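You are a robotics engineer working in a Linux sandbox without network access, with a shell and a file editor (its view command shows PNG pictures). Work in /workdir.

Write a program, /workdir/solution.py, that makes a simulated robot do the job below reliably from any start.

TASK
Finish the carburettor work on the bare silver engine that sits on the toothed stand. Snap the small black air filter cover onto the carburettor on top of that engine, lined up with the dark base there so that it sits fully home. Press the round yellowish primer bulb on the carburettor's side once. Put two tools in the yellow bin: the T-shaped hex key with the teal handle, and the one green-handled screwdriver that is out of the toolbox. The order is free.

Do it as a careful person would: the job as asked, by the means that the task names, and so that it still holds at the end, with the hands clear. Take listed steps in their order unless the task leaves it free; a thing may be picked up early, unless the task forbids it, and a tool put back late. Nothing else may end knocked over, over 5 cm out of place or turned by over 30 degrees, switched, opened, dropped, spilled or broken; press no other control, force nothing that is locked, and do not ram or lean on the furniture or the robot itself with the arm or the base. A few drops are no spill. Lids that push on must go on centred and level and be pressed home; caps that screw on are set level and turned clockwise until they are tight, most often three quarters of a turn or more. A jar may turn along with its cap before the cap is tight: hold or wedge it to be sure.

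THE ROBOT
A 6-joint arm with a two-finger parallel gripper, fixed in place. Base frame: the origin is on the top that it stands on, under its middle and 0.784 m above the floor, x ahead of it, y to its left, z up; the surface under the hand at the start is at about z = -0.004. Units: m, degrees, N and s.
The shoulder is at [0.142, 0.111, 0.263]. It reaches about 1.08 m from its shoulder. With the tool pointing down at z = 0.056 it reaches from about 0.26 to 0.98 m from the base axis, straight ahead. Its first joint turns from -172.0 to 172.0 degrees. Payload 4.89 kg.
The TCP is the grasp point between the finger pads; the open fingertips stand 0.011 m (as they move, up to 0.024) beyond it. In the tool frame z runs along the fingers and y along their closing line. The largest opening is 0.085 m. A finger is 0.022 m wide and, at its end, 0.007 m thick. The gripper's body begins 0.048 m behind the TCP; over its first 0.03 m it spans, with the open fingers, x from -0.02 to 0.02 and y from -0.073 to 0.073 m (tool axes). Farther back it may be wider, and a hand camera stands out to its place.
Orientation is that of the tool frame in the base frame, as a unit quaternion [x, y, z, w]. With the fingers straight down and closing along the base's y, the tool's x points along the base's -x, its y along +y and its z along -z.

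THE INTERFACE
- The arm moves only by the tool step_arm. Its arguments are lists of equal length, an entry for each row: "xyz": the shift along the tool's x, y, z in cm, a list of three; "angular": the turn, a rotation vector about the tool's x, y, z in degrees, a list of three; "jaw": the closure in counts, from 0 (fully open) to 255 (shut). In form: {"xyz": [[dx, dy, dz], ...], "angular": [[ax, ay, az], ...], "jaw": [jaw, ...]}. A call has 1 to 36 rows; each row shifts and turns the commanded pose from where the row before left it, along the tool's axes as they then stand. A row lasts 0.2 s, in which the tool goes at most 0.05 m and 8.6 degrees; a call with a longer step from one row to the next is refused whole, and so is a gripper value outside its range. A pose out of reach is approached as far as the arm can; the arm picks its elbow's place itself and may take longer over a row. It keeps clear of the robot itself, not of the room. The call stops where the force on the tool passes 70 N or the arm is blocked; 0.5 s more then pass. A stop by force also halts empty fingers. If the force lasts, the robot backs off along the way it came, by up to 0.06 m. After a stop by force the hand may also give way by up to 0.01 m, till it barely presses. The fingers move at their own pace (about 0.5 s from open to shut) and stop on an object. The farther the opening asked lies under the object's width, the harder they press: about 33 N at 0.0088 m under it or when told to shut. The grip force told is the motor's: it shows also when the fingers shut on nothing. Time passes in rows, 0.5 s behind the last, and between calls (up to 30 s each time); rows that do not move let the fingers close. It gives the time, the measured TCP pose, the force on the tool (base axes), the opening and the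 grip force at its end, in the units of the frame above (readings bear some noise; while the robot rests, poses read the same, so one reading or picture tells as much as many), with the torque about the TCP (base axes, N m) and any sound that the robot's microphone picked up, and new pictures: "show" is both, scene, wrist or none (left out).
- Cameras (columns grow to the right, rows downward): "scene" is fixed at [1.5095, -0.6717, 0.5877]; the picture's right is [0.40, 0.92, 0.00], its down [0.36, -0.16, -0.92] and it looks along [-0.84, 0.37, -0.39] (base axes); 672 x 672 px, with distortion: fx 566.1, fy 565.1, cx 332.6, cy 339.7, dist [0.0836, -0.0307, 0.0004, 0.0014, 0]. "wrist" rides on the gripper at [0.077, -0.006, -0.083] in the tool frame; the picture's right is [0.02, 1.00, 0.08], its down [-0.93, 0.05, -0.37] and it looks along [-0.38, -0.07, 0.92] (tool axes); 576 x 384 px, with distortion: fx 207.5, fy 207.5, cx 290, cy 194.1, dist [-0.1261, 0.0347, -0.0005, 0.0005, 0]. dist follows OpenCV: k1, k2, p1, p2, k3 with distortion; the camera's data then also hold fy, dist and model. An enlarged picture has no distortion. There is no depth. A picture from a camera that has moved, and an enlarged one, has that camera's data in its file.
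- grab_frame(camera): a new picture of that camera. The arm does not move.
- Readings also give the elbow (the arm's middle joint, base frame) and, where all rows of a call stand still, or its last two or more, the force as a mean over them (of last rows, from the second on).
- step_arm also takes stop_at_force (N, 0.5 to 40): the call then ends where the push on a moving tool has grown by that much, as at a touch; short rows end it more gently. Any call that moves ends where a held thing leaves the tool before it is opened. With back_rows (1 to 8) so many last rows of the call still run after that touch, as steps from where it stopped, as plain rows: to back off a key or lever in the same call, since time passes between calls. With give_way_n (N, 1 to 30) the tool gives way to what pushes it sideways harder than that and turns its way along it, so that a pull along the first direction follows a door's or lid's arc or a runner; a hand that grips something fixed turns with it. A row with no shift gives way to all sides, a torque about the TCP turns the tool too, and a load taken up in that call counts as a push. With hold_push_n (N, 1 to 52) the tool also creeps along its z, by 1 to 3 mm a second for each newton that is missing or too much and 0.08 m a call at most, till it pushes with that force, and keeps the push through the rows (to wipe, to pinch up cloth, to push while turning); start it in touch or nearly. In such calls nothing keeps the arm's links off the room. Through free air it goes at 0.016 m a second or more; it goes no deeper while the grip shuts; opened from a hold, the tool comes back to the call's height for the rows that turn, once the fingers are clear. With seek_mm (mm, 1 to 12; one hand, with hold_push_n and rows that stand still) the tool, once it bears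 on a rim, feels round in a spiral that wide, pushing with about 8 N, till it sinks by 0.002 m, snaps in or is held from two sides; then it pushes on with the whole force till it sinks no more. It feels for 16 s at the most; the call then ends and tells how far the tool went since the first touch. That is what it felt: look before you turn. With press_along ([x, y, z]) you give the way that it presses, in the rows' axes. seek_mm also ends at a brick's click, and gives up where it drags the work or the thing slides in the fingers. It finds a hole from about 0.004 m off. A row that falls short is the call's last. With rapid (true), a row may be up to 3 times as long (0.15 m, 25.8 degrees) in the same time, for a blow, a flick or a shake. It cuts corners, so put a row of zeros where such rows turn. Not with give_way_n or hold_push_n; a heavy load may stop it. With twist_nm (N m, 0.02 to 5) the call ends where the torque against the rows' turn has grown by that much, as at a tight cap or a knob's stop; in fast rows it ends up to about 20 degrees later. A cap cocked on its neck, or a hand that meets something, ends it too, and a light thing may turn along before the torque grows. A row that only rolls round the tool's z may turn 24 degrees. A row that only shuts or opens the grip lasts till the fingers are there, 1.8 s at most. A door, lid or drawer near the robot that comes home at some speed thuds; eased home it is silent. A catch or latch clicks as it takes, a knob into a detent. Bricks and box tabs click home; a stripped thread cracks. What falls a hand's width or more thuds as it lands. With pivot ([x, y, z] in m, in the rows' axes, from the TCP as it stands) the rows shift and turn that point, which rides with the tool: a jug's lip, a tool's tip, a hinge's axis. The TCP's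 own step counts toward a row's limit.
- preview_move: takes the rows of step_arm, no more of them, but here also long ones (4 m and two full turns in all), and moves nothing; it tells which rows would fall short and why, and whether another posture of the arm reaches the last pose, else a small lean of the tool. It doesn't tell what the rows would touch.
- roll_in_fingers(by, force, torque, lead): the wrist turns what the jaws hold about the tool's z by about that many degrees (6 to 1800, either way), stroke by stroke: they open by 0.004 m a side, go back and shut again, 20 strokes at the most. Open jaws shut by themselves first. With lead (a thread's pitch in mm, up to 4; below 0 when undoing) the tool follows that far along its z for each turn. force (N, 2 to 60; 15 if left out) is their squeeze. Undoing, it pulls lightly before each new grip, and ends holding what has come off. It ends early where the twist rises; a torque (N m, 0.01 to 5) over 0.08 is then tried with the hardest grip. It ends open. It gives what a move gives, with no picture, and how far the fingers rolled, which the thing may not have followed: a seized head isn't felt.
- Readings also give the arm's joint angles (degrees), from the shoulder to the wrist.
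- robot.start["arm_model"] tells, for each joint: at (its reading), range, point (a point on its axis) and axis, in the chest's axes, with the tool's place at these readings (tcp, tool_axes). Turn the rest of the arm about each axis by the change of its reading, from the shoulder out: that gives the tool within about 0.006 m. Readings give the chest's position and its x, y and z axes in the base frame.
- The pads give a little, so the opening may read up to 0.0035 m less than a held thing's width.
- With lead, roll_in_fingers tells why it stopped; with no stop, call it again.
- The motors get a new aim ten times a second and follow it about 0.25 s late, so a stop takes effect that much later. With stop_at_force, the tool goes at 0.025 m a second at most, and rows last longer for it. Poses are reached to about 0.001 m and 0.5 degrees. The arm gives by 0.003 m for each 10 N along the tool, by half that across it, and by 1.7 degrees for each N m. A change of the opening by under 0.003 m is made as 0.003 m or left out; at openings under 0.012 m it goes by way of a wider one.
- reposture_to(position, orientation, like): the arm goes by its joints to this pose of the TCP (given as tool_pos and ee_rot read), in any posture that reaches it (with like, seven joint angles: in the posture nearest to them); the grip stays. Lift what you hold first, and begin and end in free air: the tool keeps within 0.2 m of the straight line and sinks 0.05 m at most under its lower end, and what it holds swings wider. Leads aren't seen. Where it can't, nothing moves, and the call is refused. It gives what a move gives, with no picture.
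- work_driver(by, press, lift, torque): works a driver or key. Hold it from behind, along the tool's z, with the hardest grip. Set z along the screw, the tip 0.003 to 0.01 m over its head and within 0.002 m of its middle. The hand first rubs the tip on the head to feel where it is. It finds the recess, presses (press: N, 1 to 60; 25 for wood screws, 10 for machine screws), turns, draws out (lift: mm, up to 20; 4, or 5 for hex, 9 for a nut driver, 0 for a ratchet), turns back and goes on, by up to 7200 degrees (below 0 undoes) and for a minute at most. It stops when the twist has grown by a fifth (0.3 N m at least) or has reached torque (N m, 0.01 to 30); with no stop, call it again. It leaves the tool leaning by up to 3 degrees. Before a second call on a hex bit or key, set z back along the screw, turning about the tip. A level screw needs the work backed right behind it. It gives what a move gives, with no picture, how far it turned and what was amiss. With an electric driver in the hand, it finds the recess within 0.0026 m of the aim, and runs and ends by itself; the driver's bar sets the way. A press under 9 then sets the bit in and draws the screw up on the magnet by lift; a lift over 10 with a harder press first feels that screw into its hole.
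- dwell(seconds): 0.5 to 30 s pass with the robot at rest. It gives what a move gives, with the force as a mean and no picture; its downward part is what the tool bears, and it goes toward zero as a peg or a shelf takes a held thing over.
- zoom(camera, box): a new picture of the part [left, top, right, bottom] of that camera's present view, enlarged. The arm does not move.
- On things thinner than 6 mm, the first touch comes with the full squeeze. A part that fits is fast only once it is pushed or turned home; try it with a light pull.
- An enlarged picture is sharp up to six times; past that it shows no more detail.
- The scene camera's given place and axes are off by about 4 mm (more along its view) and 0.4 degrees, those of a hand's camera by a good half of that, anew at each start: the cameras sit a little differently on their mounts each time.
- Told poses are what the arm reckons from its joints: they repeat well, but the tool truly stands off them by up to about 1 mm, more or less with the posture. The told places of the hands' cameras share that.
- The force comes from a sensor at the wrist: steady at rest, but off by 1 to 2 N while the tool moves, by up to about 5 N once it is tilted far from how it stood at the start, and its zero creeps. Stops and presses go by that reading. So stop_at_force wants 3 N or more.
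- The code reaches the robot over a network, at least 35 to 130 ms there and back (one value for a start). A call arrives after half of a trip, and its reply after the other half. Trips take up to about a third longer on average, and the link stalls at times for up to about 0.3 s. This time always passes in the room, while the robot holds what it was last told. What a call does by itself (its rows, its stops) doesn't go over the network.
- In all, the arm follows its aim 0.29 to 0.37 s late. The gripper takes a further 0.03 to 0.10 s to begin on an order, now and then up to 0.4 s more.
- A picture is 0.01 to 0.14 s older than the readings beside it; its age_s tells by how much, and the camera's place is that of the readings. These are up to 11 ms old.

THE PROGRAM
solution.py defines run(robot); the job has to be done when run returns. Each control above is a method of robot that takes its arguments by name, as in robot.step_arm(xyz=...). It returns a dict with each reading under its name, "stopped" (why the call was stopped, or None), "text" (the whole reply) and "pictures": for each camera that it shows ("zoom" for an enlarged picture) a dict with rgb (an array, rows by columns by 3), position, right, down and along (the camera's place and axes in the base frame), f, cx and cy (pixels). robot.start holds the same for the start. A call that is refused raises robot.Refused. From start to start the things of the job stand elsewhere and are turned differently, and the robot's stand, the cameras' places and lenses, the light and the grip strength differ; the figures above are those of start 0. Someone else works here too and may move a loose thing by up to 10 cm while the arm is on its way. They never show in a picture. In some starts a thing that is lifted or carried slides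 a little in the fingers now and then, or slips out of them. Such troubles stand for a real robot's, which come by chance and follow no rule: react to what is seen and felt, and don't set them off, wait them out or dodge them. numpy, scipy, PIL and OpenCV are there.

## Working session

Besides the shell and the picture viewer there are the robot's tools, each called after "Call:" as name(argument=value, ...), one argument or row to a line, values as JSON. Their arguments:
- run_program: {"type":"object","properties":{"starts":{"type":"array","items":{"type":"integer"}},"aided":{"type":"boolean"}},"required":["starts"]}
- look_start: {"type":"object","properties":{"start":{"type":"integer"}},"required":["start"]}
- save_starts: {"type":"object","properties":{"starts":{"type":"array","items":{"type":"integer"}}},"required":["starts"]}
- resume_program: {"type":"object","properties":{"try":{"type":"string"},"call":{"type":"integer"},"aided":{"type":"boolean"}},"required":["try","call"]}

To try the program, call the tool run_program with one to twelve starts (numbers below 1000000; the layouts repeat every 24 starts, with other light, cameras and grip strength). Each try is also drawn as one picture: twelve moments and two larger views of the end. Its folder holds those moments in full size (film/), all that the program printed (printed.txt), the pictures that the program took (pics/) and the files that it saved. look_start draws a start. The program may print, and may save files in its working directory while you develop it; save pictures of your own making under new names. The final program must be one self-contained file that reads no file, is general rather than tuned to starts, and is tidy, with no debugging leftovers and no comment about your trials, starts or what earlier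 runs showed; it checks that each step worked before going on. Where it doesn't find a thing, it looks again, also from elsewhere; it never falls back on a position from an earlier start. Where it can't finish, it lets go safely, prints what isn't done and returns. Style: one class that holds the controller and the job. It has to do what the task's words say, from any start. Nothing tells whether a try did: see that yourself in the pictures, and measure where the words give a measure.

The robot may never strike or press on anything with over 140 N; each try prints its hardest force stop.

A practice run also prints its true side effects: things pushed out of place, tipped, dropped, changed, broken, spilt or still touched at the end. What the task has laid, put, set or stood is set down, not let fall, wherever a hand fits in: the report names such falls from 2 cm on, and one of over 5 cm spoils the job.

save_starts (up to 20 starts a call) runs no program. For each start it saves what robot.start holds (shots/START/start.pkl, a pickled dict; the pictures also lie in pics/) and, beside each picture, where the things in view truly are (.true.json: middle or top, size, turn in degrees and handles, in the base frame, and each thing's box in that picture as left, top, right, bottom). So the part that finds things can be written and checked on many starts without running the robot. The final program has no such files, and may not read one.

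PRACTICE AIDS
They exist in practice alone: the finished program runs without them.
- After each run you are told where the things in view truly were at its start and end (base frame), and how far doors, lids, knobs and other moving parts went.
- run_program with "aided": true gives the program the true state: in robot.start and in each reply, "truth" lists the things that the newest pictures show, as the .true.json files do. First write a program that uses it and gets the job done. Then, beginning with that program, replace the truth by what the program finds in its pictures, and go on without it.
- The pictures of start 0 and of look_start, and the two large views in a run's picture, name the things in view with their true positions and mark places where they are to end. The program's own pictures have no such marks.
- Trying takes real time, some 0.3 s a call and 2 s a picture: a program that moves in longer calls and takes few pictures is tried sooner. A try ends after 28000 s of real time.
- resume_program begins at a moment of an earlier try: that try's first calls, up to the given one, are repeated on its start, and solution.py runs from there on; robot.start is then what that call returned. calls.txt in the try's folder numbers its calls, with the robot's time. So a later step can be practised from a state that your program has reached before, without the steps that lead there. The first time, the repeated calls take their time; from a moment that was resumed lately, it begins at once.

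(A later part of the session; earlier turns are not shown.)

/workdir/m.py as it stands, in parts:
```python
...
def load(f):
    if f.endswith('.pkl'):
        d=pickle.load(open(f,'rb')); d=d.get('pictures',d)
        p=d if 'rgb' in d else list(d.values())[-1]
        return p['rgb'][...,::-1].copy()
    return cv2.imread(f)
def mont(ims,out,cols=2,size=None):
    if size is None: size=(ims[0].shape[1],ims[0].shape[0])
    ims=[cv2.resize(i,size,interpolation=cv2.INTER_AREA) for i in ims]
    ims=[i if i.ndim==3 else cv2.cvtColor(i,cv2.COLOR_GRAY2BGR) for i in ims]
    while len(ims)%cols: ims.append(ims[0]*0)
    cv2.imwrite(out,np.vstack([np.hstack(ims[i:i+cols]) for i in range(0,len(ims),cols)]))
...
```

Call:
run_program(
  starts=[312,313,314,315,316,317,318,319,320,321,322,323],
  aided=false,
)

```text
start 312: the program ran to its end; ended at 336 s after 161 calls; force stops 0; side effects: none; picture: runs/055_start312/film.png
truly, at the start (base frame, m): carburettor middle [0.447, -0.259, 0.265], turned 48.0 degrees; primer bulb middle [0.465, -0.22, 0.262], slid to -0.0 (shut 0.0, open 0.006); four millimetre tee hex key middle [0.871, 0.029, 0.004], turned -132.0 degrees; parts bin middle [0.805, -0.599, 0.055], turned -68.0 degrees; short green screwdriver middle [0.485, -0.471, 0.004], turned -172.0 degrees; right carburettor screw middle [0.44, -0.23, 0.262], turned 48.0 degrees; throttle lever middle [0.432, -0.221, 0.262], turned to -0.0 degrees (shut 0.0, open 60.0); left carburettor screw middle [0.447, -0.259, 0.262], turned 48.0 degrees; choke lever middle [0.473, -0.286, 0.274], turned to 0.0 degrees (shut 0.0, open 40.0); intake block middle [0.444, -0.244, 0.237], turned 48.0 degrees; spark plug middle [0.396, -0.192, 0.185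], turned 48.0 degrees; starter cup middle [0.466, -0.275, 0.197], turned to 0.0 degrees (shut 0.0, open 360.0); bare engine middle [0.452, -0.266, 0.201], turned 48.0 degrees; stop switch wire middle [0.363, -0.313, 0.207]; sprocket engine stand middle [0.453, -0.251, 0.066], turned 83.0 degrees
truly, at the end (base frame, m): carburettor middle [0.446, -0.26, 0.265], turned 49.0 degrees; primer bulb middle [0.464, -0.221, 0.262], slid to -0.0 (shut 0.0, open 0.006); parts bin middle [0.805, -0.599, 0.055], turned -68.0 degrees; air filter cover middle [0.447, -0.266, 0.299], turned -132.0 degrees; choke lever middle [0.472, -0.287, 0.274], turned to 0.0 degrees (shut 0.0, open 40.0); throttle lever middle [0.431, -0.222, 0.262], turned to -0.0 degrees (shut 0.0, open 60.0); intake block middle [0.443, -0.244, 0.237], turned 49.0 degrees; starter cup middle [0.466, -0.275, 0.197], turned to -0.0 degrees (shut 0.0, open 360.0); bare engine middle [0.452, -0.266, 0.201], turned 49.0 degrees; stop switch wire middle [0.363, -0.313, 0.207]; spark plug middle [0.395, -0.193, 0.185], turned 49.0 degrees; sprocket engine stand middle [0.453, -0.251, 0.066], turned 83.0 degrees
truly, parts that move: primer bulb slides from 0 (shut) to 6 (open) mm: -0 at the start, -0 to 6 on the way, -0 at the end; throttle lever turns from 0 (shut) to 60 (open) degrees: -0 at the start, -0 to -0 on the way, -0 at the end; choke lever turns from 0 (shut) to 40 (open) degrees: 0 at the start, 0 to 0 on the way, 0 at the end; starter cup turns from 0 (shut) to 360 (open) degrees: 0 at the start, 0 to 0 on the way, -0 at the end

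start 313: the program ran to its end; ended at 310 s after 169 calls; force stops 0; side effects: none; picture: runs/055_start313/film.png
truly, at the start (base frame, m): carburettor middle [0.466, -0.179, 0.261], turned 61.0 degrees; primer bulb middle [0.475, -0.137, 0.257], slid to -0.0 (shut 0.0, open 0.006); four millimetre tee hex key middle [0.791, 0.133, 0.0], turned -75.0 degrees; parts bin middle [0.781, -0.439, 0.058], turned -133.0 degrees; short green screwdriver middle [0.853, -0.21, -0.001], turned -3.0 degrees; throttle lever middle [0.443, -0.145, 0.257], turned to -0.0 degrees (shut 0.0, open 60.0); right carburettor screw middle [0.453, -0.152, 0.257], turned 61.0 degrees; ignition lead middle [0.535, 0.243, 0.122]; spark plug boot middle [0.564, 0.276, 0.145], turned 116.0 degrees; left carburettor screw middle [0.466, -0.179, 0.257], turned 61.0 degrees; spare engine cover screw middle [0.53, 0.317, 0.129], turned 116.0 degrees; spark plug middle [0.401, -0.126, 0.181], turned 61.0 degrees; intake block middle [0.46, -0.165, 0.232], turned 61.0 degrees; choke lever middle [0.498, -0.199, 0.27], turned to 0.0 degrees (shut 0.0, open 40.0); second engine cover middle [0.525, 0.33, 0.099], turned 116.0 degrees; bare engine middle [0.473, -0.185, 0.196], turned 61.0 degrees
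truly, at the end (base frame, m): carburettor middle [0.466, -0.18, 0.261], turned 61.0 degrees; primer bulb middle [0.474, -0.138, 0.257], slid to -0.0 (shut 0.0, open 0.006); four millimetre tee hex key middle [0.747, -0.437, 0.004], turned 167.0 degrees; parts bin middle [0.781, -0.439, 0.058], turned -133.0 degrees; short green screwdriver middle [0.769, -0.382, 0.004], turned -13.0 degrees; air filter cover middle [0.468, -0.186, 0.295], turned -119.0 degrees; choke lever middle [0.497, -0.2, 0.27], turned to 0.0 degrees (shut 0.0, open 40.0); throttle lever middle [0.442, -0.146, 0.257], turned to -0.0 degrees (shut 0.0, open 60.0); intake block middle [0.46, -0.165, 0.232], turned 62.0 degrees; starter cup middle [0.488, -0.19, 0.193], turned to 0.0 degrees (shut 0.0, open 360.0); bare engine middle [0.473, -0.185, 0.196], turned 61.0 degrees; stop switch wire middle [0.396, -0.251, 0.203]; spark plug middle [0.401, -0.126, 0.181], turned 61.0 degrees; sprocket engine stand middle [0.47, -0.17, 0.061], turned 96.0 degrees
truly, parts that move: primer bulb slides from 0 (shut) to 6 (open) mm: -0 at the start, -0 to 6 on the way, -0 at the end; throttle lever turns from 0 (shut) to 60 (open) degrees: -0 at the start, -0 to -0 on the way, -0 at the end; choke lever turns from 0 (shut) to 40 (open) degrees: 0 at the start, 0 to 0 on the way, 0 at the end; starter cup turns from 0 (shut) to 360 (open) degrees: 0 at the start, 0 to 0 on the way, 0 at the end; teal pliers handle turns from 0 (shut) to 32 (open) degrees: -0 at the start, -0 to -0 on the way, -0 at the end; red pliers handle turns from 0 (shut) to 32 (open) degrees: 0 at the start, 0 to 0 on the way, 0 at the end

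start 314: the program ran to its end; ended at 515 s after 296 calls; force stops 0; side effects: none; picture: runs/055_start314/film.png
truly, at the start (base frame, m): carburettor middle [0.517, -0.13, 0.269], turned 62.0 degrees; primer bulb middle [0.525, -0.088, 0.266], slid to -0.0 (shut 0.0, open 0.006); four millimetre tee hex key middle [0.759, 0.103, 0.008], turned -86.0 degrees; parts bin middle [0.879, -0.537, 0.061], turned 31.0 degrees; short green screwdriver middle [0.971, -0.234, 0.008], turned -105.0 degrees; right carburettor screw middle [0.503, -0.103, 0.266], turned 62.0 degrees; throttle lever middle [0.493, -0.097, 0.266], turned to -0.0 degrees (shut 0.0, open 60.0); left carburettor screw middle [0.516, -0.13, 0.266], turned 62.0 degrees; choke lever middle [0.548, -0.15, 0.278], turned to 0.0 degrees (shut 0.0, open 40.0); intake block middle [0.51, -0.116, 0.241], turned 62.0 degrees; spark plug middle [0.451, -0.077, 0.189], turned 62.0 degrees; starter cup middle [0.538, -0.141, 0.201], turned to 0.0 degrees (shut 0.0, open 360.0); bare engine middle [0.523, -0.136, 0.205], turned 62.0 degrees; stop switch wire middle [0.447, -0.202, 0.211]; sprocket engine stand middle [0.52, -0.121, 0.07], turned 97.0 degrees
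truly, at the end (base frame, m): carburettor middle [0.516, -0.131, 0.269], turned 62.0 degrees; primer bulb middle [0.524, -0.089, 0.266], slid to -0.0 (shut 0.0, open 0.006); parts bin middle [0.878, -0.54, 0.061], turned 31.0 degrees; short green screwdriver middle [0.877, -0.577, 0.019], turned 152.0 degrees; air filter cover middle [0.517, -0.137, 0.303], turned -118.0 degrees; choke lever middle [0.547, -0.151, 0.278], turned to 0.0 degrees (shut 0.0, open 40.0); right carburettor screw middle [0.502, -0.104, 0.266], turned 62.0 degrees; throttle lever middle [0.492, -0.098, 0.266], turned to -0.0 degrees (shut 0.0, open 60.0); intake block middle [0.509, -0.117, 0.241], turned 62.0 degrees; starter cup middle [0.538, -0.141, 0.201], turned to 0.0 degrees (shut 0.0, open 360.0); bare engine middle [0.523, -0.136, 0.205], turned 62.0 degrees; stop switch wire middle [0.447, -0.203, 0.211]; spark plug middle [0.45, -0.078, 0.189], turned 62.0 degrees; sprocket engine stand middle [0.52, -0.121, 0.07], turned 97.0 degrees
truly, parts that move: primer bulb slides from 0 (shut) to 6 (open) mm: -0 at the start, -0 to 6 on the way, -0 at the end; throttle lever turns from 0 (shut) to 60 (open) degrees: -0 at the start, -0 to -0 on the way, -0 at the end; choke lever turns from 0 (shut) to 40 (open) degrees: 0 at the start, 0 to 0 on the way, 0 at the end; starter cup turns from 0 (shut) to 360 (open) degrees: 0 at the start, 0 to 0 on the way, 0 at the end; toolbox handle turns from 0 (shut) to 95 (open) degrees: 0 at the start, 0 to 0 on the way, 0 at the end

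start 315: the program ran to its end; ended at 298 s after 168 calls; force stops 0; side effects: none; picture: runs/055_start315/film.png
truly, at the start (base frame, m): carburettor middle [0.79, -0.301, 0.261], turned -84.0 degrees; primer bulb middle [0.807, -0.34, 0.257], slid to -0.0 (shut 0.0, open 0.006); four millimetre tee hex key middle [0.758, -0.713, 0.0], turned -72.0 degrees; parts bin middle [0.291, -0.274, 0.052], turned 63.0 degrees; short green screwdriver middle [0.503, -0.487, -0.001], turned 157.0 degrees
truly, at the end (base frame, m): carburettor middle [0.792, -0.3, 0.261], turned -85.0 degrees; primer bulb middle [0.808, -0.339, 0.257], slid to -0.0 (shut 0.0, open 0.006); parts bin middle [0.291, -0.274, 0.052], turned 63.0 degrees; air filter cover middle [0.787, -0.296, 0.295], turned 96.0 degrees; choke lever middle [0.755, -0.3, 0.27], turned to 0.0 degrees (shut 0.0, open 40.0); intake block middle [0.805, -0.308, 0.232], turned -83.0 degrees; starter cup middle [0.767, -0.304, 0.193], turned to -0.0 degrees (shut 0.0, open 360.0); bare engine middle [0.782, -0.3, 0.196], turned -83.0 degrees; stop switch wire middle [0.806, -0.202, 0.203]; sprocket engine stand middle [0.793, -0.311, 0.061], turned -49.0 degrees
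truly, parts that move: primer bulb slides from 0 (shut) to 6 (open) mm: -0 at the start, -0 to 6 on the way, -0 at the end; choke lever turns from 0 (shut) to 40 (open) degrees: 0 at the start, 0 to 0 on the way, 0 at the end; throttle lever turns from 0 (shut) to 60 (open) degrees: -0 at the start, -0 to -0 on the way, -0 at the end; starter cup turns from 0 (shut) to 360 (open) degrees: 0 at the start, 0 to 0 on the way, -0 at the end

start 316: the program ran to its end; ended at 379 s after 195 calls; force stops 0; side effects: none; picture: runs/055_start316/film.png
truly, at the start (base frame, m): carburettor middle [0.459, -0.17, 0.261], turned 60.0 degrees; primer bulb middle [0.469, -0.128, 0.258], slid to -0.0 (shut 0.0, open 0.006); four millimetre tee hex key middle [0.788, 0.2, 0.001], turned 92.0 degrees; parts bin middle [0.79, -0.562, 0.054], turned -6.0 degrees; short green screwdriver middle [0.798, -0.35, 0.0], turned -114.0 degrees; choke lever middle [0.49, -0.191, 0.271], turned to 0.0 degrees (shut 0.0, open 40.0); stop switch wire middle [0.387, -0.24, 0.204]; left carburettor screw middle [0.459, -0.169, 0.258], turned 60.0 degrees; right carburettor screw middle [0.446, -0.143, 0.258], turned 60.0 degrees; throttle lever middle [0.436, -0.135, 0.258], turned to -0.0 degrees (shut 0.0, open 60.0); intake block middle [0.453, -0.156, 0.233], turned 60.0 degrees; starter cup middle [0.48, -0.182, 0.194], turned to 0.0 degrees (shut 0.0, open 360.0); bare engine middle [0.466, -0.176, 0.197], turned 60.0 degrees; spark plug middle [0.395, -0.115, 0.182], turned 60.0 degrees; engine cover middle [0.195, -0.532, 0.095], turned 37.0 degrees; sprocket engine stand middle [0.463, -0.16, 0.062], turned 95.0 degrees
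truly, at the end (base frame, m): carburettor middle [0.458, -0.171, 0.261], turned 60.0 degrees; primer bulb middle [0.468, -0.13, 0.258], slid to -0.0 (shut 0.0, open 0.006); parts bin middle [0.79, -0.562, 0.054], turned -6.0 degrees; air filter cover middle [0.46, -0.177, 0.296], turned -120.0 degrees; choke lever middle [0.489, -0.192, 0.271], turned to 0.0 degrees (shut 0.0, open 40.0); right carburettor screw middle [0.446, -0.143, 0.258], turned 60.0 degrees; throttle lever middle [0.436, -0.137, 0.258], turned to -0.0 degrees (shut 0.0, open 60.0); intake block middle [0.452, -0.156, 0.233], turned 60.0 degrees; starter cup middle [0.48, -0.181, 0.194], turned to 0.0 degrees (shut 0.0, open 360.0); bare engine middle [0.465, -0.176, 0.197], turned 61.0 degrees; stop switch wire middle [0.387, -0.24, 0.204]; spark plug middle [0.394, -0.116, 0.182], turned 61.0 degrees; sprocket engine stand middle [0.463, -0.16, 0.062], turned 95.0 degrees
truly, parts that move: primer bulb slides from 0 (shut) to 6 (open) mm: -0 at the start, -0 to 6 on the way, -0 at the end; choke lever turns from 0 (shut) to 40 (open) degrees: 0 at the start, 0 to 0 on the way, 0 at the end; throttle lever turns from 0 (shut) to 60 (open) degrees: -0 at the start, -0 to -0 on the way, -0 at the end; starter cup turns from 0 (shut) to 360 (open) degrees: 0 at the start, 0 to 0 on the way, 0 at the end; red pliers handle turns from 0 (shut) to 32 (open) degrees: 0 at the start, 0 to 0 on the way, 0 at the end

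start 317: the program ran to its end; ended at 355 s after 164 calls; force stops 0; side effects: none; picture: runs/055_start317/film.png
truly, at the start (base frame, m): carburettor middle [0.693, -0.217, 0.26], turned -85.0 degrees; primer bulb middle [0.708, -0.256, 0.257], slid to -0.0 (shut 0.0, open 0.006); four millimetre tee hex key middle [0.595, -0.734, 0.0], turned -103.0 degrees; parts bin middle [0.297, -0.375, 0.058], turned -170.0 degrees; short green screwdriver middle [0.531, -0.314, -0.001], turned -108.0 degrees; spark plug boot middle [0.71, 0.286, 0.152], turned -108.0 degrees; stop switch wire middle [0.712, -0.119, 0.203]; engine cover middle [0.704, 0.231, 0.093], turned -108.0 degrees; tin lid middle [0.472, 0.272, 0.086], turned -36.0 degrees; choke lever middle [0.655, -0.217, 0.269], turned to 0.0 degrees (shut 0.0, open 40.0)
truly, at the end (base frame, m): carburettor middle [0.692, -0.216, 0.26], turned -86.0 degrees; primer bulb middle [0.707, -0.255, 0.257], slid to -0.0 (shut 0.0, open 0.006); parts bin middle [0.297, -0.375, 0.058], turned -170.0 degrees; air filter cover middle [0.687, -0.212, 0.294], turned 93.0 degrees; choke lever middle [0.655, -0.215, 0.269], turned to 0.0 degrees (shut 0.0, open 40.0); throttle lever middle [0.73, -0.231, 0.257], turned to -0.0 degrees (shut 0.0, open 60.0); intake block middle [0.706, -0.225, 0.232], turned -85.0 degrees; starter cup middle [0.668, -0.219, 0.193], turned to -0.0 degrees (shut 0.0, open 360.0); bare engine middle [0.684, -0.216, 0.196], turned -85.0 degrees; stop switch wire middle [0.712, -0.119, 0.203]; spark plug middle [0.776, -0.226, 0.181], turned -85.0 degrees; sprocket engine stand middle [0.695, -0.227, 0.061], turned -50.0 degrees
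truly, parts that move: primer bulb slides from 0 (shut) to 6 (open) mm: -0 at the start, -0 to 6 on the way, -0 at the end; choke lever turns from 0 (shut) to 40 (open) degrees: 0 at the start, 0 to 0 on the way, 0 at the end; throttle lever turns from 0 (shut) to 60 (open) degrees: -0 at the start, -0 to -0 on the way, -0 at the end; starter cup turns from 0 (shut) to 360 (open) degrees: 0 at the start, 0 to 0 on the way, -0 at the end; red pliers handle turns from 0 (shut) to 32 (open) degrees: 0 at the start, 0 to 0 on the way, 0 at the end; teal pliers handle turns from 0 (shut) to 32 (open) degrees: -0 at the start, -0 to -0 on the way, -0 at the end

start 318: the program ran to its end; ended at 420 s after 220 calls; force stops 0; side effects: none; picture: runs/055_start318/film.png
truly, at the start (base frame, m): carburettor middle [0.437, -0.269, 0.26], turned 50.0 degrees; primer bulb middle [0.453, -0.229, 0.257], slid to -0.0 (shut 0.0, open 0.006); four millimetre tee hex key middle [0.814, 0.095, 0.0], turned -120.0 degrees; parts bin middle [0.835, -0.582, 0.057], turned -142.0 degrees; short green screwdriver middle [0.487, -0.48, -0.001], turned 89.0 degrees; left carburettor screw middle [0.437, -0.268, 0.257], turned 50.0 degrees; choke lever middle [0.463, -0.295, 0.269], turned to 0.0 degrees (shut 0.0, open 40.0); right carburettor screw middle [0.429, -0.24, 0.257], turned 50.0 degrees; throttle lever middle [0.421, -0.231, 0.257], turned to -0.0 degrees (shut 0.0, open 60.0); stop switch wire middle [0.354, -0.325, 0.203]; intake block middle [0.433, -0.254, 0.232], turned 50.0 degrees; bare engine middle [0.442, -0.276, 0.196], turned 50.0 degrees; starter cup middle [0.456, -0.284, 0.193], turned to 0.0 degrees (shut 0.0, open 360.0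); spark plug middle [0.384, -0.203, 0.181], turned 50.0 degrees; sprocket engine stand middle [0.443, -0.26, 0.061], turned 85.0 degrees
truly, at the end (base frame, m): carburettor middle [0.436, -0.269, 0.26], turned 49.0 degrees; primer bulb middle [0.453, -0.23, 0.257], slid to -0.0 (shut 0.0, open 0.006); parts bin middle [0.835, -0.582, 0.057], turned -142.0 degrees; air filter cover middle [0.437, -0.275, 0.294], turned -131.0 degrees; choke lever middle [0.462, -0.296, 0.269], turned to 0.0 degrees (shut 0.0, open 40.0); throttle lever middle [0.42, -0.231, 0.257], turned to -0.0 degrees (shut 0.0, open 60.0); intake block middle [0.433, -0.254, 0.232], turned 50.0 degrees; starter cup middle [0.456, -0.284, 0.193], turned to 0.0 degrees (shut 0.0, open 360.0); bare engine middle [0.442, -0.276, 0.196], turned 50.0 degrees; stop switch wire middle [0.354, -0.325, 0.203]; spark plug middle [0.383, -0.204, 0.181], turned 50.0 degrees; sprocket engine stand middle [0.443, -0.26, 0.061], turned 85.0 degrees
truly, parts that move: primer bulb slides from 0 (shut) to 6 (open) mm: -0 at the start, -0 to 6 on the way, -0 at the end; choke lever turns from 0 (shut) to 40 (open) degrees: 0 at the start, 0 to 0 on the way, 0 at the end; throttle lever turns from 0 (shut) to 60 (open) degrees: -0 at the start, -0 to -0 on the way, -0 at the end; starter cup turns from 0 (shut) to 360 (open) degrees: 0 at the start, 0 to 0 on the way, 0 at the end; red pliers handle turns from 0 (shut) to 32 (open) degrees: 0 at the start, 0 to 0 on the way, 0 at the end
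Trying again: the air filter cover slipped out of the fingers.

start 319: the program ran to its end; ended at 332 s after 155 calls; force stops 0; side effects: none; picture: runs/055_start319/film.png
truly, at the start (base frame, m): carburettor middle [0.472, -0.214, 0.266], turned 56.0 degrees; primer bulb middle [0.484, -0.173, 0.262], slid to -0.0 (shut 0.0, open 0.006); four millimetre tee hex key middle [0.665, 0.074, 0.005], turned -136.0 degrees; parts bin middle [0.734, -0.668, 0.062], turned -159.0 degrees; short green screwdriver middle [0.867, -0.185, 0.004], turned 21.0 degrees; right carburettor screw middle [0.461, -0.186, 0.262], turned 56.0 degrees; throttle lever middle [0.452, -0.178, 0.262], turned to -0.0 degrees (shut 0.0, open 60.0); left carburettor screw middle [0.472, -0.214, 0.262], turned 56.0 degrees; choke lever middle [0.501, -0.238, 0.275], turned to 0.0 degrees (shut 0.0, open 40.0); intake block middle [0.467, -0.199, 0.237], turned 56.0 degrees; starter cup middle [0.492, -0.228, 0.198], turned to 0.0 degrees (shut 0.0, open 360.0); spark plug middle [0.412, -0.154, 0.186], turned 56.0 degrees; bare engine middle [0.478, -0.22, 0.201], turned 56.0 degrees; ignition lead middle [0.583, 0.199, 0.127]; spark plug boot middle [0.615, 0.229, 0.149], turned 111.0 degrees; spare engine spark plug middle [0.616, 0.235, 0.129], turned 111.0 degrees
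truly, at the end (base frame, m): carburettor middle [0.471, -0.215, 0.266], turned 56.0 degrees; primer bulb middle [0.483, -0.175, 0.262], slid to -0.0 (shut 0.0, open 0.006); four millimetre tee hex key middle [0.736, -0.644, 0.009], turned -49.0 degrees; parts bin middle [0.734, -0.668, 0.062], turned -159.0 degrees; short green screwdriver middle [0.706, -0.687, 0.008], turned -83.0 degrees; air filter cover middle [0.472, -0.222, 0.3], turned -125.0 degrees; choke lever middle [0.5, -0.239, 0.275], turned to 0.0 degrees (shut 0.0, open 40.0); throttle lever middle [0.451, -0.179, 0.262], turned to -0.0 degrees (shut 0.0, open 60.0); intake block middle [0.466, -0.2, 0.237], turned 56.0 degrees; starter cup middle [0.492, -0.227, 0.198], turned to -0.0 degrees (shut 0.0, open 360.0); bare engine middle [0.477, -0.22, 0.201], turned 57.0 degrees; stop switch wire middle [0.395, -0.279, 0.208]; spark plug middle [0.411, -0.155, 0.186], turned 57.0 degrees; sprocket engine stand middle [0.477, -0.205, 0.066], turned 91.0 degrees
truly, parts that move: primer bulb slides from 0 (shut) to 6 (open) mm: -0 at the start, -0 to 6 on the way, -0 at the end; throttle lever turns from 0 (shut) to 60 (open) degrees: -0 at the start, -0 to -0 on the way, -0 at the end; choke lever turns from 0 (shut) to 40 (open) degrees: 0 at the start, 0 to 0 on the way, 0 at the end; starter cup turns from 0 (shut) to 360 (open) degrees: 0 at the start, 0 to 0 on the way, -0 at the end

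start 320: the program ran to its end; ended at 407 s after 197 calls; force stops 0; side effects: none; picture: runs/055_start320/film.png
truly, at the start (base frame, m): carburettor middle [0.647, -0.116, 0.261], turned -83.0 degrees; primer bulb middle [0.664, -0.154, 0.257], slid to -0.0 (shut 0.0, open 0.006); four millimetre tee hex key middle [0.691, -0.665, 0.0], turned 143.0 degrees; parts bin middle [0.28, -0.241, 0.059], turned -6.0 degrees; short green screwdriver middle [0.475, -0.441, 0.0], turned -12.0 degrees; choke lever middle [0.609, -0.117, 0.27], turned to 0.0 degrees (shut 0.0, open 40.0); stop switch wire middle [0.662, -0.016, 0.203]; intake block middle [0.66, -0.123, 0.232], turned -83.0 degrees; starter cup middle [0.622, -0.119, 0.193], turned to 0.0 degrees (shut 0.0, open 360.0); bare engine middle [0.638, -0.115, 0.196], turned -83.0 degrees
truly, at the end (base frame, m): carburettor middle [0.647, -0.114, 0.261], turned -83.0 degrees; primer bulb middle [0.664, -0.153, 0.257], slid to -0.0 (shut 0.0, open 0.006); four millimetre tee hex key middle [0.286, -0.232, 0.004], turned 63.0 degrees; parts bin middle [0.28, -0.241, 0.059], turned -6.0 degrees; short green screwdriver middle [0.269, -0.201, 0.004], turned -107.0 degrees; air filter cover middle [0.642, -0.11, 0.295], turned 97.0 degrees; choke lever middle [0.61, -0.116, 0.27], turned to 0.0 degrees (shut 0.0, open 40.0); intake block middle [0.66, -0.123, 0.232], turned -83.0 degrees; starter cup middle [0.622, -0.119, 0.193], turned to 0.0 degrees (shut 0.0, open 360.0); bare engine middle [0.638, -0.115, 0.196], turned -83.0 degrees; stop switch wire middle [0.662, -0.016, 0.203]; sprocket engine stand middle [0.649, -0.125, 0.061], turned -48.0 degrees
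truly, parts that move: primer bulb slides from 0 (shut) to 6 (open) mm: -0 at the start, -0 to 6 on the way, -0 at the end; choke lever turns from 0 (shut) to 40 (open) degrees: 0 at the start, 0 to 0 on the way, 0 at the end; starter cup turns from 0 (shut) to 360 (open) degrees: 0 at the start, 0 to 0 on the way, 0 at the end; throttle lever turns from 0 (shut) to 60 (open) degrees: -0 at the start, -0 to -0 on the way, -0 at the end
Trying again: the air filter cover slipped out of the fingers.

start 321: the program ran to its end; ended at 342 s after 165 calls; force stops 0; side effects: none; picture: runs/055_start321/film.png
truly, at the start (base frame, m): carburettor middle [0.52, -0.189, 0.266], turned 57.0 degrees; primer bulb middle [0.531, -0.149, 0.263], slid to -0.0 (shut 0.0, open 0.006); four millimetre tee hex key middle [0.791, 0.285, 0.005], turned 177.0 degrees; parts bin middle [0.819, -0.438, 0.055], turned 159.0 degrees; short green screwdriver middle [0.875, -0.051, 0.005], turned -68.0 degrees; spark plug boot middle [0.653, 0.257, 0.15], turned 112.0 degrees; ignition lead middle [0.621, 0.226, 0.128]; spare engine spark plug middle [0.654, 0.263, 0.129], turned 112.0 degrees; second engine cover middle [0.619, 0.313, 0.105], turned 112.0 degrees; throttle lever middle [0.499, -0.154, 0.263], turned to -0.0 degrees (shut 0.0, open 60.0); spare red engine middle [0.615, 0.3, 0.066], turned 112.0 degrees; intake block middle [0.514, -0.175, 0.238], turned 57.0 degrees; spark plug middle [0.459, -0.131, 0.187], turned 57.0 degrees; choke lever middle [0.549, -0.212, 0.275], turned to 0.0 degrees (shut 0.0, open 40.0)
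truly, at the end (base frame, m): carburettor middle [0.518, -0.19, 0.266], turned 57.0 degrees; primer bulb middle [0.53, -0.149, 0.263], slid to -0.0 (shut 0.0, open 0.006); four millimetre tee hex key middle [0.84, -0.435, 0.009], turned 38.0 degrees; parts bin middle [0.819, -0.438, 0.055], turned 159.0 degrees; short green screwdriver middle [0.837, -0.388, 0.009], turned 18.0 degrees; air filter cover middle [0.52, -0.196, 0.3], turned -124.0 degrees; choke lever middle [0.548, -0.213, 0.275], turned to 0.0 degrees (shut 0.0, open 40.0); throttle lever middle [0.497, -0.155, 0.263], turned to -0.0 degrees (shut 0.0, open 60.0); intake block middle [0.514, -0.175, 0.238], turned 57.0 degrees; starter cup middle [0.54, -0.202, 0.199], turned to -0.0 degrees (shut 0.0, open 360.0); bare engine middle [0.526, -0.196, 0.202], turned 57.0 degrees; stop switch wire middle [0.444, -0.256, 0.209]; spark plug middle [0.458, -0.131, 0.187], turned 57.0 degrees; sprocket engine stand middle [0.524, -0.18, 0.067], turned 92.0 degrees
truly, parts that move: primer bulb slides from 0 (shut) to 6 (open) mm: -0 at the start, -0 to 6 on the way, -0 at the end; throttle lever turns from 0 (shut) to 60 (open) degrees: -0 at the start, -0 to -0 on the way, -0 at the end; choke lever turns from 0 (shut) to 40 (open) degrees: 0 at the start, 0 to 0 on the way, 0 at the end; starter cup turns from 0 (shut) to 360 (open) degrees: 0 at the start, 0 to 0 on the way, -0 at the end

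start 322: the program ran to its end; ended at 374 s after 180 calls; force stops 0; side effects: none; picture: runs/055_start322/film.png
truly, at the start (base frame, m): carburettor middle [0.419, -0.61, 0.268], turned -122.0 degrees; primer bulb middle [0.408, -0.651, 0.264], slid to -0.0 (shut 0.0, open 0.006); four millimetre tee hex key middle [0.174, -1.061, 0.007], turned -55.0 degrees; parts bin middle [0.068, -0.503, 0.057], turned -7.0 degrees; short green screwdriver middle [0.183, -0.482, 0.007], turned -99.0 degrees; stop switch wire middle [0.493, -0.542, 0.21]; spark plug boot middle [0.731, -0.215, 0.159], turned -145.0 degrees; engine cover middle [0.693, -0.255, 0.101], turned -145.0 degrees; intake block middle [0.425, -0.624, 0.239], turned -122.0 degrees; starter cup middle [0.398, -0.598, 0.2], turned to 0.0 degrees (shut 0.0, open 360.0); throttle lever middle [0.441, -0.645, 0.264], turned to -0.0 degrees (shut 0.0, open 60.0); tin lid middle [0.53, -0.086, 0.093], turned -72.0 degrees; bare engine middle [0.412, -0.604, 0.204], turned -122.0 degrees; ignition lead middle [0.771, -0.236, 0.141]; spark plug socket middle [0.581, -0.092, 0.079], turned 86.0 degrees; wire brush middle [0.563, -0.088, 0.08], turned 87.0 degrees
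truly, at the end (base frame, m): carburettor middle [0.42, -0.611, 0.268], turned -121.0 degrees; primer bulb middle [0.41, -0.652, 0.264], slid to -0.0 (shut 0.0, open 0.006); four millimetre tee hex key middle [0.058, -0.468, 0.011], turned 111.0 degrees; parts bin middle [0.068, -0.503, 0.057], turned -7.0 degrees; short green screwdriver middle [0.02, -0.534, 0.01], turned -107.0 degrees; air filter cover middle [0.419, -0.605, 0.302], turned 57.0 degrees; choke lever middle [0.39, -0.589, 0.277], turned to 0.0 degrees (shut 0.0, open 40.0); throttle lever middle [0.442, -0.646, 0.264], turned to -0.0 degrees (shut 0.0, open 60.0); intake block middle [0.426, -0.624, 0.239], turned -121.0 degrees; starter cup middle [0.398, -0.598, 0.2], turned to -0.0 degrees (shut 0.0, open 360.0); bare engine middle [0.413, -0.604, 0.204], turned -121.0 degrees; stop switch wire middle [0.493, -0.542, 0.21]; spark plug middle [0.482, -0.666, 0.188], turned -121.0 degrees; sprocket engine stand middle [0.415, -0.619, 0.068], turned -87.0 degrees
truly, parts that move: primer bulb slides from 0 (shut) to 6 (open) mm: -0 at the start, -0 to 6 on the way, -0 at the end; starter cup turns from 0 (shut) to 360 (open) degrees: 0 at the start, 0 to 0 on the way, -0 at the end; throttle lever turns from 0 (shut) to 60 (open) degrees: -0 at the start, -0 to -0 on the way, -0 at the end; choke lever turns from 0 (shut) to 40 (open) degrees: 0 at the start, 0 to 0 on the way, 0 at the end; toolbox handle turns from 0 (shut) to 95 (open) degrees: 0 at the start, 0 to 0 on the way, 0 at the end
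Trying again: the air filter cover slipped out of the fingers.

start 323: the program ran to its end; ended at 381 s after 225 calls; force stops 0; side effects: none; picture: runs/055_start323/film.png
truly, at the start (base frame, m): carburettor middle [0.522, -0.199, 0.261], turned 58.0 degrees; primer bulb middle [0.533, -0.158, 0.258], slid to -0.0 (shut 0.0, open 0.006); four millimetre tee hex key middle [0.813, 0.165, 0.0], turned 179.0 degrees; parts bin middle [0.889, -0.508, 0.049], turned -23.0 degrees; short green screwdriver middle [0.914, -0.257, 0.0], turned 31.0 degrees; ignition lead middle [0.613, 0.219, 0.123]; spare engine cover screw middle [0.612, 0.293, 0.129], turned 113.0 degrees; spark plug boot middle [0.644, 0.251, 0.145], turned 113.0 degrees; throttle lever middle [0.5, -0.164, 0.258], turned to -0.0 degrees (shut 0.0, open 60.0); second engine cover middle [0.608, 0.306, 0.1], turned 113.0 degrees
truly, at the end (base frame, m): carburettor middle [0.521, -0.199, 0.261], turned 59.0 degrees; primer bulb middle [0.531, -0.158, 0.258], slid to -0.0 (shut 0.0, open 0.006); parts bin middle [0.888, -0.51, 0.049], turned -24.0 degrees; air filter cover middle [0.523, -0.205, 0.295], turned -122.0 degrees; choke lever middle [0.551, -0.221, 0.27], turned to 0.0 degrees (shut 0.0, open 40.0); throttle lever middle [0.499, -0.164, 0.258], turned to -0.0 degrees (shut 0.0, open 60.0); intake block middle [0.515, -0.185, 0.233], turned 59.0 degrees; starter cup middle [0.543, -0.211, 0.194], turned to 0.0 degrees (shut 0.0, open 360.0); bare engine middle [0.528, -0.205, 0.197], turned 59.0 degrees; stop switch wire middle [0.449, -0.268, 0.204]; spark plug middle [0.458, -0.143, 0.182], turned 59.0 degrees; sprocket engine stand middle [0.527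, -0.19, 0.062], turned 93.0 degrees
truly, parts that move: primer bulb slides from 0 (shut) to 6 (open) mm: -0 at the start, -0 to 6 on the way, -0 at the end; throttle lever turns from 0 (shut) to 60 (open) degrees: -0 at the start, -0 to -0 on the way, -0 at the end; choke lever turns from 0 (shut) to 40 (open) degrees: 0 at the start, 0 to 0 on the way, 0 at the end; starter cup turns from 0 (shut) to 360 (open) degrees: 0 at the start, 0 to 0 on the way, 0 at the end
```

```bash
cd /workdir && cp solution.py /tmp/solution_055.py; ls runs/055_start312/ runs/055_start312/pics | head -120; cat m.py; grep -n 'zoom' runs/055_start312/calls.txt | head -60
```

```text
runs/055_start312/:
calls.txt
film
film.png
pics
printed.txt
solution.py

runs/055_start312/pics:
000_scene.json
000_scene.png
000_wrist.json
000_wrist.png
002_wrist.json
002_wrist.png
004_wrist.json
004_wrist.png
007_wrist.json
007_wrist.png
009_wrist.json
009_wrist.png
012_wrist.json
012_wrist.png
014_wrist.json
014_wrist.png
016_wrist.json
016_wrist.png
019_wrist.json
019_wrist.png
021_wrist.json
021_wrist.png
024_wrist.json
024_wrist.png
026_wrist.json
026_wrist.png
028_wrist.json
028_wrist.png
031_wrist.json
031_wrist.png
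033_wrist.json
033_wrist.png
034_zoom.json
034_zoom.png
037_zoom.json
037_zoom.png
039_zoom.json
039_zoom.png
042_zoom.json
042_zoom.png
067_wrist.json
067_wrist.png
069_wrist.json
069_wrist.png
072_wrist.json
072_wrist.png
074_wrist.json
074_wrist.png
075_zoom.json
075_zoom.png
078_zoom.json
078_zoom.png
093_wrist.json
093_wrist.png
107_wrist.json
107_wrist.png
110_wrist.json
110_wrist.png
111_zoom.json
111_zoom.png
114_wrist.json
114_wrist.png
116_wrist.json
116_wrist.png
117_zoom.json
117_zoom.png
120_zoom.json
120_zoom.png
132_wrist.json
132_wrist.png
151_wrist.json
151_wrist.png
153_wrist.json
153_wrist.png
154_zoom.json
154_zoom.png
157_zoom.json
157_zoom.png
159_wrist.json
159_wrist.png
161_wrist.json
161_wrist.png
162_zoom.json
162_zoom.png
166_zoom.json
166_zoom.png
import sys,cv2,numpy as np,pickle
def load(f):
    if f.endswith('.pkl'):
        d=pickle.load(open(f,'rb')); d=d.get('pictures',d)
        p=d if 'rgb' in d else list(d.values())[-1]
        return p['rgb'][...,::-1].copy()
    return cv2.imread(f)
def mont(ims,out,cols=2,size=None):
    if size is None: size=(ims[0].shape[1],ims[0].shape[0])
    ims=[cv2.resize(i,size,interpolation=cv2.INTER_AREA) for i in ims]
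    ims=[i if i.ndim==3 else cv2.cvtColor(i,cv2.COLOR_GRAY2BGR) for i in ims]
    while len(ims)%cols: ims.append(ims[0]*0)
    cv2.imwrite(out,np.vstack([np.hstack(ims[i:i+cols]) for i in range(0,len(ims),cols)]))
if __name__=='__main__':
    cols=int(sys.argv[1]); g=float(sys.argv[2]); ims=[]
    for f in sys.argv[3:]:
        i=load(f); i=(255*(i/255.)**g).astype(np.uint8); cv2.putText(i,f[-28:],(5,15),0,0.5,(0,255,255),1); ims.append(i)
    mont(ims,'/workdir/v/a.png',cols,None if cols<=3 else (1728//cols,1152//cols))
29:29 34.7 s zoom
31:31 39.7 s zoom
33:33 44.6 s zoom
35:35 49.4 s zoom
61:61 104.5 s zoom
63:63 115.8 s zoom
90:90 164.8 s zoom
95:95 190.6 s zoom
97:97 223.3 s zoom
128:128 274.6 s zoom
130:130 278.6 s zoom
135:135 285.3 s zoom
138:138 294.9 s zoom
```

```bash
cd /workdir && sed -n 1,420p src/f_job.py
```

```text
    # ------------------------------------------------------------ the job

    def get_bearings(self):
        """Map the bench round the engine, and find the carburettor and the bench's height."""
        while self.survey(self.bearing, 0.8):
            self.table += np.median([height for height in self.ground(self.pos, 0.4) if abs(height) < 0.03] or [0])
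        self.bearing = heading(next(self.sightings(BASE), self.pos) - self.shoulder)
        while self.survey(self.bearing, 0.6):
            pass
        self.calibrate()
        self.feel_bench()

    def best_hold(self, kind, pose, goal, limit=np.inf):
        """The cheapest hold for a thing at a pose and for its goal together; None if all cost over the limit."""
        best = None
        for hold in self.holds(kind, pose, 150):
            if hold.cost < limit - 0.1 and (end := goal(hold)) and hold.cost + end[2] < limit:
                best, limit = hold, hold.cost + end[2]
        log("plan", kind.name, limit, best and (best.cost, -best.pos @ best.rot, best.rot[2]))
        self.map_obstacles()
        return best

    def pick_up(self, kind, goal):
        """Take a thing with a hold that suits its goal; what lies too awkwardly for that is drawn nearer first."""
        for _ in range(5):
            if self.held:
                break
            pose = self.find(kind)
            if kind is COVER and self.upturned:
                self.turn_cover_over()
            elif hold := self.best_hold(kind, pose, goal):
                self.take(hold)
                self.lift(HOVER)
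                if kind is COVER and self.width < hold.gripped - MM:
                    self.let_go()  # it has slid, and its low sides leave little to hold
            else:
                self.draw_nearer(kind)
        end = self.held and goal(self.held)
        if not end:
            raise RuntimeError(f"no way to bring the {kind.name} to its place")
        return end[:2]

    def fetch_bin(self, kind):
        """Draw the bin nearer if the hand cannot get down into it with a tool, however handy that lies."""
        if BIN.name not in self.known:
            self.find(BIN)
        handy = np.r_[self.shoulder + [0.5, 0, 0.15], np.pi / 2]
        limit = 1.5 if self.bin_home is None and not self.in_bin() else 4
        if not self.held and not self.best_hold(kind, handy, self.berth, limit):
            for other in (KEY, DRIVER, COVER):
                if other.name not in self.known:
                    self.find(other)
            self.find(BIN)
            self.move_bin(*self.handy_places(BIN))
            self.find(BIN)

    def stow(self, kind):
        """Set a tool down in the bin."""
        self.fetch_bin(kind)
        pos, rot = self.pick_up(kind, self.berth)
        log("berth", (pos - self.poses[BIN.name][:3]) @ about_z(self.poses[BIN.name][3]), np.degrees(heading(rot[:, 0]) - self.poses[BIN.name][3]), rot[:, 2])
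        self.travel(pos + (self.bin_size[2] + 0.02) * UP, rot)
        before = self.last_look(BIN)
        self.put_down(pos)
        self.lift(self.bin_size[2] + 0.02)
        moved = apart(self.find(BIN), before) > 0.015
        if (seen := self.locate(kind, self.poses[kind.name], 0.03)) is not None:
            self.note(kind, seen)
        elif moved:
            self.find(kind)
        if not self.over_bin(self.poses[kind.name]):
            raise RuntimeError(f"the {kind.name} does not lie in the bin")

    def bin_astray(self):
        """Look whether the bin is away from where it stood."""
        pose = self.find(BIN)
        log("astray", pose - self.bin_home)
        return apart(pose, self.bin_home) > 0.03 or np.cos(pose[3] - self.bin_home[3]) < 0.95

    def put_bin_back(self):
        """If the bin was drawn nearer, slide it back."""
        if self.bin_home is not None and self.bin_astray():
            goals = self.bin_home + block((-0.012, 0, 0.012), (-0.012, 0, 0.012), [0], [0])
            self.move_bin(goals, 20 * apart(goals, self.bin_home), self.bin_home)
            if self.bin_astray():
                raise RuntimeError("the bin is not back in its place")
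        self.bin_home = None

    def press_bulb(self):
        """Push the bulb in once with the side of the shut fingers."""
        base = self.poses[BASE.name]
        inward = -about_z(base[3])[:, 0]
        flip, lean = block((0, np.pi), np.radians(range(-40, 41, 4))).T
        rot = about_z(base[3]) @ hand_axes(flip, 0, lean)
        pos = placed(BULB_TIP, base) - 0.011 * inward - 0.016 * rot[..., 2]
        cost = abs(lean) + 0.02 * abs(self.joints(pos, rot)[:, 5] - self.joints(self.pos, self.rot)[5])
        cost += np.maximum(0.5 - self.joints(pos, rot)[:, 2], 0)
        for best in self.rank(pos - 0.008 * inward, rot, cost, self.body(0), 0.05 * UP)[0]:
            pos, rot = pos[best], rot[best]
            self.set_jaw(0)
            self.travel(pos - 0.008 * inward + 0.05 * UP, rot)
            if self.slide(pos - 0.008 * inward, step=0.005, settle=3, stop_at_force=5):
                raise RuntimeError("the fingers met something beside the bulb")
            self.free_force, self.clicked = self.force, False
            self.slide(pos + (BULB_STROKE + 3.5 * MM) * inward, step=MM, settle=3)
            for _ in range(3):
                if not self.clicked:
                    self.slide(self.pos + MM * inward, settle=3)
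            push = (self.free_force - self.force) @ inward
            log("bulb", self.clicked, push, (self.true_pos - pos) @ inward, lean[best])
            self.slide(pos - 0.008 * inward, step=0.004, settle=0)
            self.lift(0.05)
            if self.clicked or push > 3:
                return
        self.find(BASE)
        raise RuntimeError("the fingers did not get to the bulb")

    def seating(self, hold):
        """The tool pose that sets the held cover on its base, as position, axes and cost; or None."""
        pos, rot = self.hand_for(hold, self.poses[BASE.name] + SEAT)
        cost = np.maximum(0.5 - self.joints(pos, rot)[2:3], 0)
        for total in self.rank(pos[None] + 0.015 * UP, rot[None], cost, self.hand_balls(hold.opening), 0.025 * UP)[1]:
            return pos, rot, total
        return None

    def push_home(self, most, lowest):
        """Push the cover down past its catch, with at most so much force and no farther than a height of the tool."""
        while (self.force - self.free_force)[2] < min(most, 18 if self.snapped else most) and self.true_pos[2] > lowest:
            if self.slide(self.pos - 2.5 * MM * UP, settle=2):
                break
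            log("push", (self.true_pos[2] - lowest) * 1000 - 5, self.force - self.free_force, self.snapped)

    def turn_cover_over(self):
        """Bring the upturned cover to open bench and roll it over its wide end there, a quarter turn at a time."""
        spots, rough = self.open_spots()
        first, last = (hand_axes(np.pi / 2, pitch) for pitch in np.radians([55, -35]))
        for lean in (first, hand_axes(np.pi / 2), last):
            rot = about_z(spots[:, 3]) @ lean
            q = self.joints(spots[:, :3] + 0.01 * UP - 0.018 * rot[..., 2], rot)
            rough -= 20 * self.clearance(q, self.hand_balls(0.075))
        place = spots[np.argmin(rough + apart(spots, self.poses[COVER.name]))]
        holds = self.holds(COVER, self.poses[COVER.name], 1, place)
        if not holds:
            self.draw_nearer(COVER)
            return
        self.take(holds[0])
        self.sources[COVER.name] = place
        self.lift(HOVER)
        self.let_go()
        pose = self.find(COVER)

        def tips_at(height, lean):
            """The tool's pose with the middle of the fingertips at a height."""
            return placed([0, 0.008, height] - tip_reach(0.06) * lean[:, 2], pose), about_z(pose[3]) @ lean

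        self.travel(*tips_at(HOVER, first))
        for before, after in ((0.016, 0.032), (0.032, 0.009)):
            if self.slide(*tips_at(before, first), step=0.005, settle=2, stop_at_force=8):
                raise RuntimeError("the fingers met something over the cover")
            self.set_jaw(0)
            self.slide(*tips_at(0.05, first), settle=0)
            self.slide(*tips_at(0.05, last), settle=2)
            self.slide(*tips_at(after, last), step=0.003, settle=2, stop_at_force=4)
            log("quarter", self.width, self.true_pos - tips_at(after, last)[0], self.force)
            self.set_jaw(0.075)
        self.lift(HOVER)

    def cover_on_base(self):
        """Whether the cover has been left on top of the engine, snapped on or not."""
        return not self.held and COVER.name in self.known and self.poses[COVER.name][2] > self.table + 0.1

    def view_seat(self):
        """Take a close look at the base, or at the cover if that lies on it."""
        base, covered = self.poses[BASE.name], self.cover_on_base()
        self.look_at(base, 0.2 if covered else 0.15)
        if not covered and (seen := self.locate(BASE, base, 0.02)) is not None:
            self.note(BASE, seen)
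        elif not self.held and (seen := self.locate(COVER, base + SEAT, 0.03)) is not None:
            self.note(COVER, seen)
        else:
            self.find(COVER if covered else BASE)

    def press_cover(self):
        """Press on the top of the cover with the shut fingertips."""
        pose = self.poses[COVER.name]
        for hold in self.touches(COVER, pose, 1, COVER.top):
            pos, rot = self.hand_for(hold, pose)
            self.map_obstacles()
            self.set_jaw(0)
            self.travel(pos + 0.03 * UP, rot)
            self.slide(pos + 0.005 * UP, step=0.005, settle=2, stop_at_force=6)
            self.push_home(48, pos[2] - 0.012)
            self.lift(HOVER)

    def lift_cover(self):
        """If the cover lies on its base, take it just clear of that."""
        if self.cover_on_base():
            hold = self.best_hold(COVER, self.poses[COVER.name], self.seating)
            if not hold:
                raise RuntimeError("no way to grip the cover on its base")
            self.take(hold)
            self.lift(0.008)

    def set_cover(self):
        """Set the cover on its base with as firm a push as the grip bears, and let go of it."""
        self.lift_cover()
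        pos, rot = self.pick_up(COVER, self.seating)
        if apart(self.pos, pos) > 0.025 or self.rot[:, 0] @ rot[:, 0] < 0.95:
            self.travel(pos + 0.03 * UP, rot)
        self.trim(pos + 0.008 * UP, rot)
        self.push_home(min(27, 0.7 * self.reply["gripper_force"]), pos[2] - 0.005)
        if not self.snapped and (self.force - self.free_force)[2] < 2:
            raise RuntimeError("the base is not under the cover")
        self.release(self.poses[BASE.name][2])
        self.lift(HOVER)

    def fit_cover(self):
        """Snap the cover on. Off centre it only rests on the base's rim, without a sound, and is gripped anew."""
        pressed = False
        for _ in range(5):
            if self.snapped:
                return
            self.view_seat()
            off = self.poses[COVER.name] - self.poses[BASE.name] - SEAT if self.cover_on_base() else np.ones(4)
            log("cover off", off[:3] @ about_z(self.poses[BASE.name][3] + np.pi) * 1000, np.degrees(np.sin(off[3])))
            pressed = not pressed and np.hypot(*off[:2]) < 0.003 and np.cos(off[3]) > np.cos(0.06)
            if pressed:
                self.press_cover()
            else:
                self.set_cover()
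        if not self.snapped:
            self.view_seat()
            self.lift_cover()
            self.let_go()
            raise RuntimeError("the cover has not snapped on")

    def let_go(self):
        """Set a held thing back where it lay on the bench; if the way there is barred, on what is under it."""
        if hold := self.held:
            source = self.sources[hold.kind.name]
            pos, rot = self.hand_for(hold, source)
            if back := self.route(pos + HOVER * UP, rot) is not None:
                self.travel(pos + HOVER * UP, rot)
            self.put_down(self.pos * FLAT + pos * UP, slack=np.inf)
            if back:
                self.note(hold.kind, source)
            self.lift(HOVER)

    def back_off(self):
        """Bring the hand clear of what is near it."""
        self.lift(0.03)
        if self.pos[2] < self.table + 0.4:
            self.slide(self.retreat(self.pos, self.rot))

    def attempt(self, step):
        """Do a step, with new tries after a mishap. Tells whether it got done."""
        self.cut_off = []
        for count in range(6):
            try:
                if count:
                    self.back_off()
                if count == 3:
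                    self.let_go()
                step()
                return True
            except (RuntimeError, ValueError, cv2.error, self.robot.Refused) as mishap:
                log(__import__("traceback").format_exc() if not isinstance(mishap, RuntimeError) else "")
                print(f"Trying again: {mishap}.")
            except LookupError as missing:
                log(__import__("traceback").format_exc())
                print(f"Giving up for now: {missing}.")
                break
        if step != self.let_go:
            self.attempt(self.let_go)
        return False

    def run(self):
        """Do all steps, and those that failed again after the others."""
        steps = {"pressing the primer bulb": self.press_bulb,
                 "putting the hex key into the bin": lambda: self.stow(KEY),
                 "putting the screwdriver into the bin": lambda: self.stow(DRIVER),
                 "putting the bin back": self.put_bin_back,
                 "snapping the air filter cover on": self.fit_cover}
        for _ in range(4 if self.attempt(self.get_bearings) else 0):
            steps["putting the bin back"] = self.put_bin_back  # any round may draw it nearer
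            steps = {name: step for name, step in steps.items() if not self.attempt(step)}
        self.attempt(self.back_off)
        for name in steps:
            print(f"Not done: {name}.")
```

```bash
cd /workdir && cat runs/055_start312/pics/117_zoom.json; cat > binpic.py <<'EOF'
import sys,json,glob,cv2,numpy as np
from m import mont
# usage: binpic.py RUN start:x:y ...
run=sys.argv[1]; ims=[]
for a in sys.argv[2:]:
    s,x,y=a.split(':'); P=np.array([float(x),float(y),0.01]); pick=None
    for f in sorted(glob.glob(f'runs/{run}_start{s}/pics/*_zoom.json')):
        j=json.load(open(f)); j=j.get('camera',j) if isinstance(j.get('camera'),dict) else j
        d=P-np.array(j['position']); z=d@j['along']
        if z<=0: continue
        f_=j.get('f',j.get('fx')); im=cv2.imread(f[:-4]+'png'); u=j['cx']+f_*(d@j['right'])/z; v=j['cy']+f_*(d@j['down'])/z
        h,w=im.shape[:2]
        if .3*w<u<.7*w and .25*h<v<.8*h and w/f_*z>0.2: pick=(f,im)
    f,im=pick; im=cv2.resize(im,(480,400)); cv2.putText(im,f'{s} {f[-13:-5]}',(5,20),0,0.7,(255,0,255),2); ims.append(im)
mont(ims,'v/a.png',4 if len(ims)>6 else 3)
EOF
python binpic.py 055 312:0.805:-0.599 314:0.878:-0.54 315:0.291:-0.274 316:0.79:-0.562 317:0.297:-0.375 318:0.835:-0.582 323:0.888:-0.51
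```

```text
{"position": [0.5943, -0.4863, 0.29], "right": [0.4511, -0.8922, 0.0211], "down": [-0.8087, -0.3986, 0.4325], "along": [-0.3776, -0.2122, -0.9014], "f": 324.2, "cx": 364.5, "cy": 286.2, "age_s": 0.045}Traceback (most recent call last):
  File "/workdir/binpic.py", line 14, in <module>
    f,im=pick; im=cv2.resize(im,(480,400)); cv2.putText(im,f'{s} {f[-13:-5]}',(5,20),0,0.7,(255,0,255),2); ims.append(im)
    ^^^^
TypeError: cannot unpack non-iterable NoneType object
```

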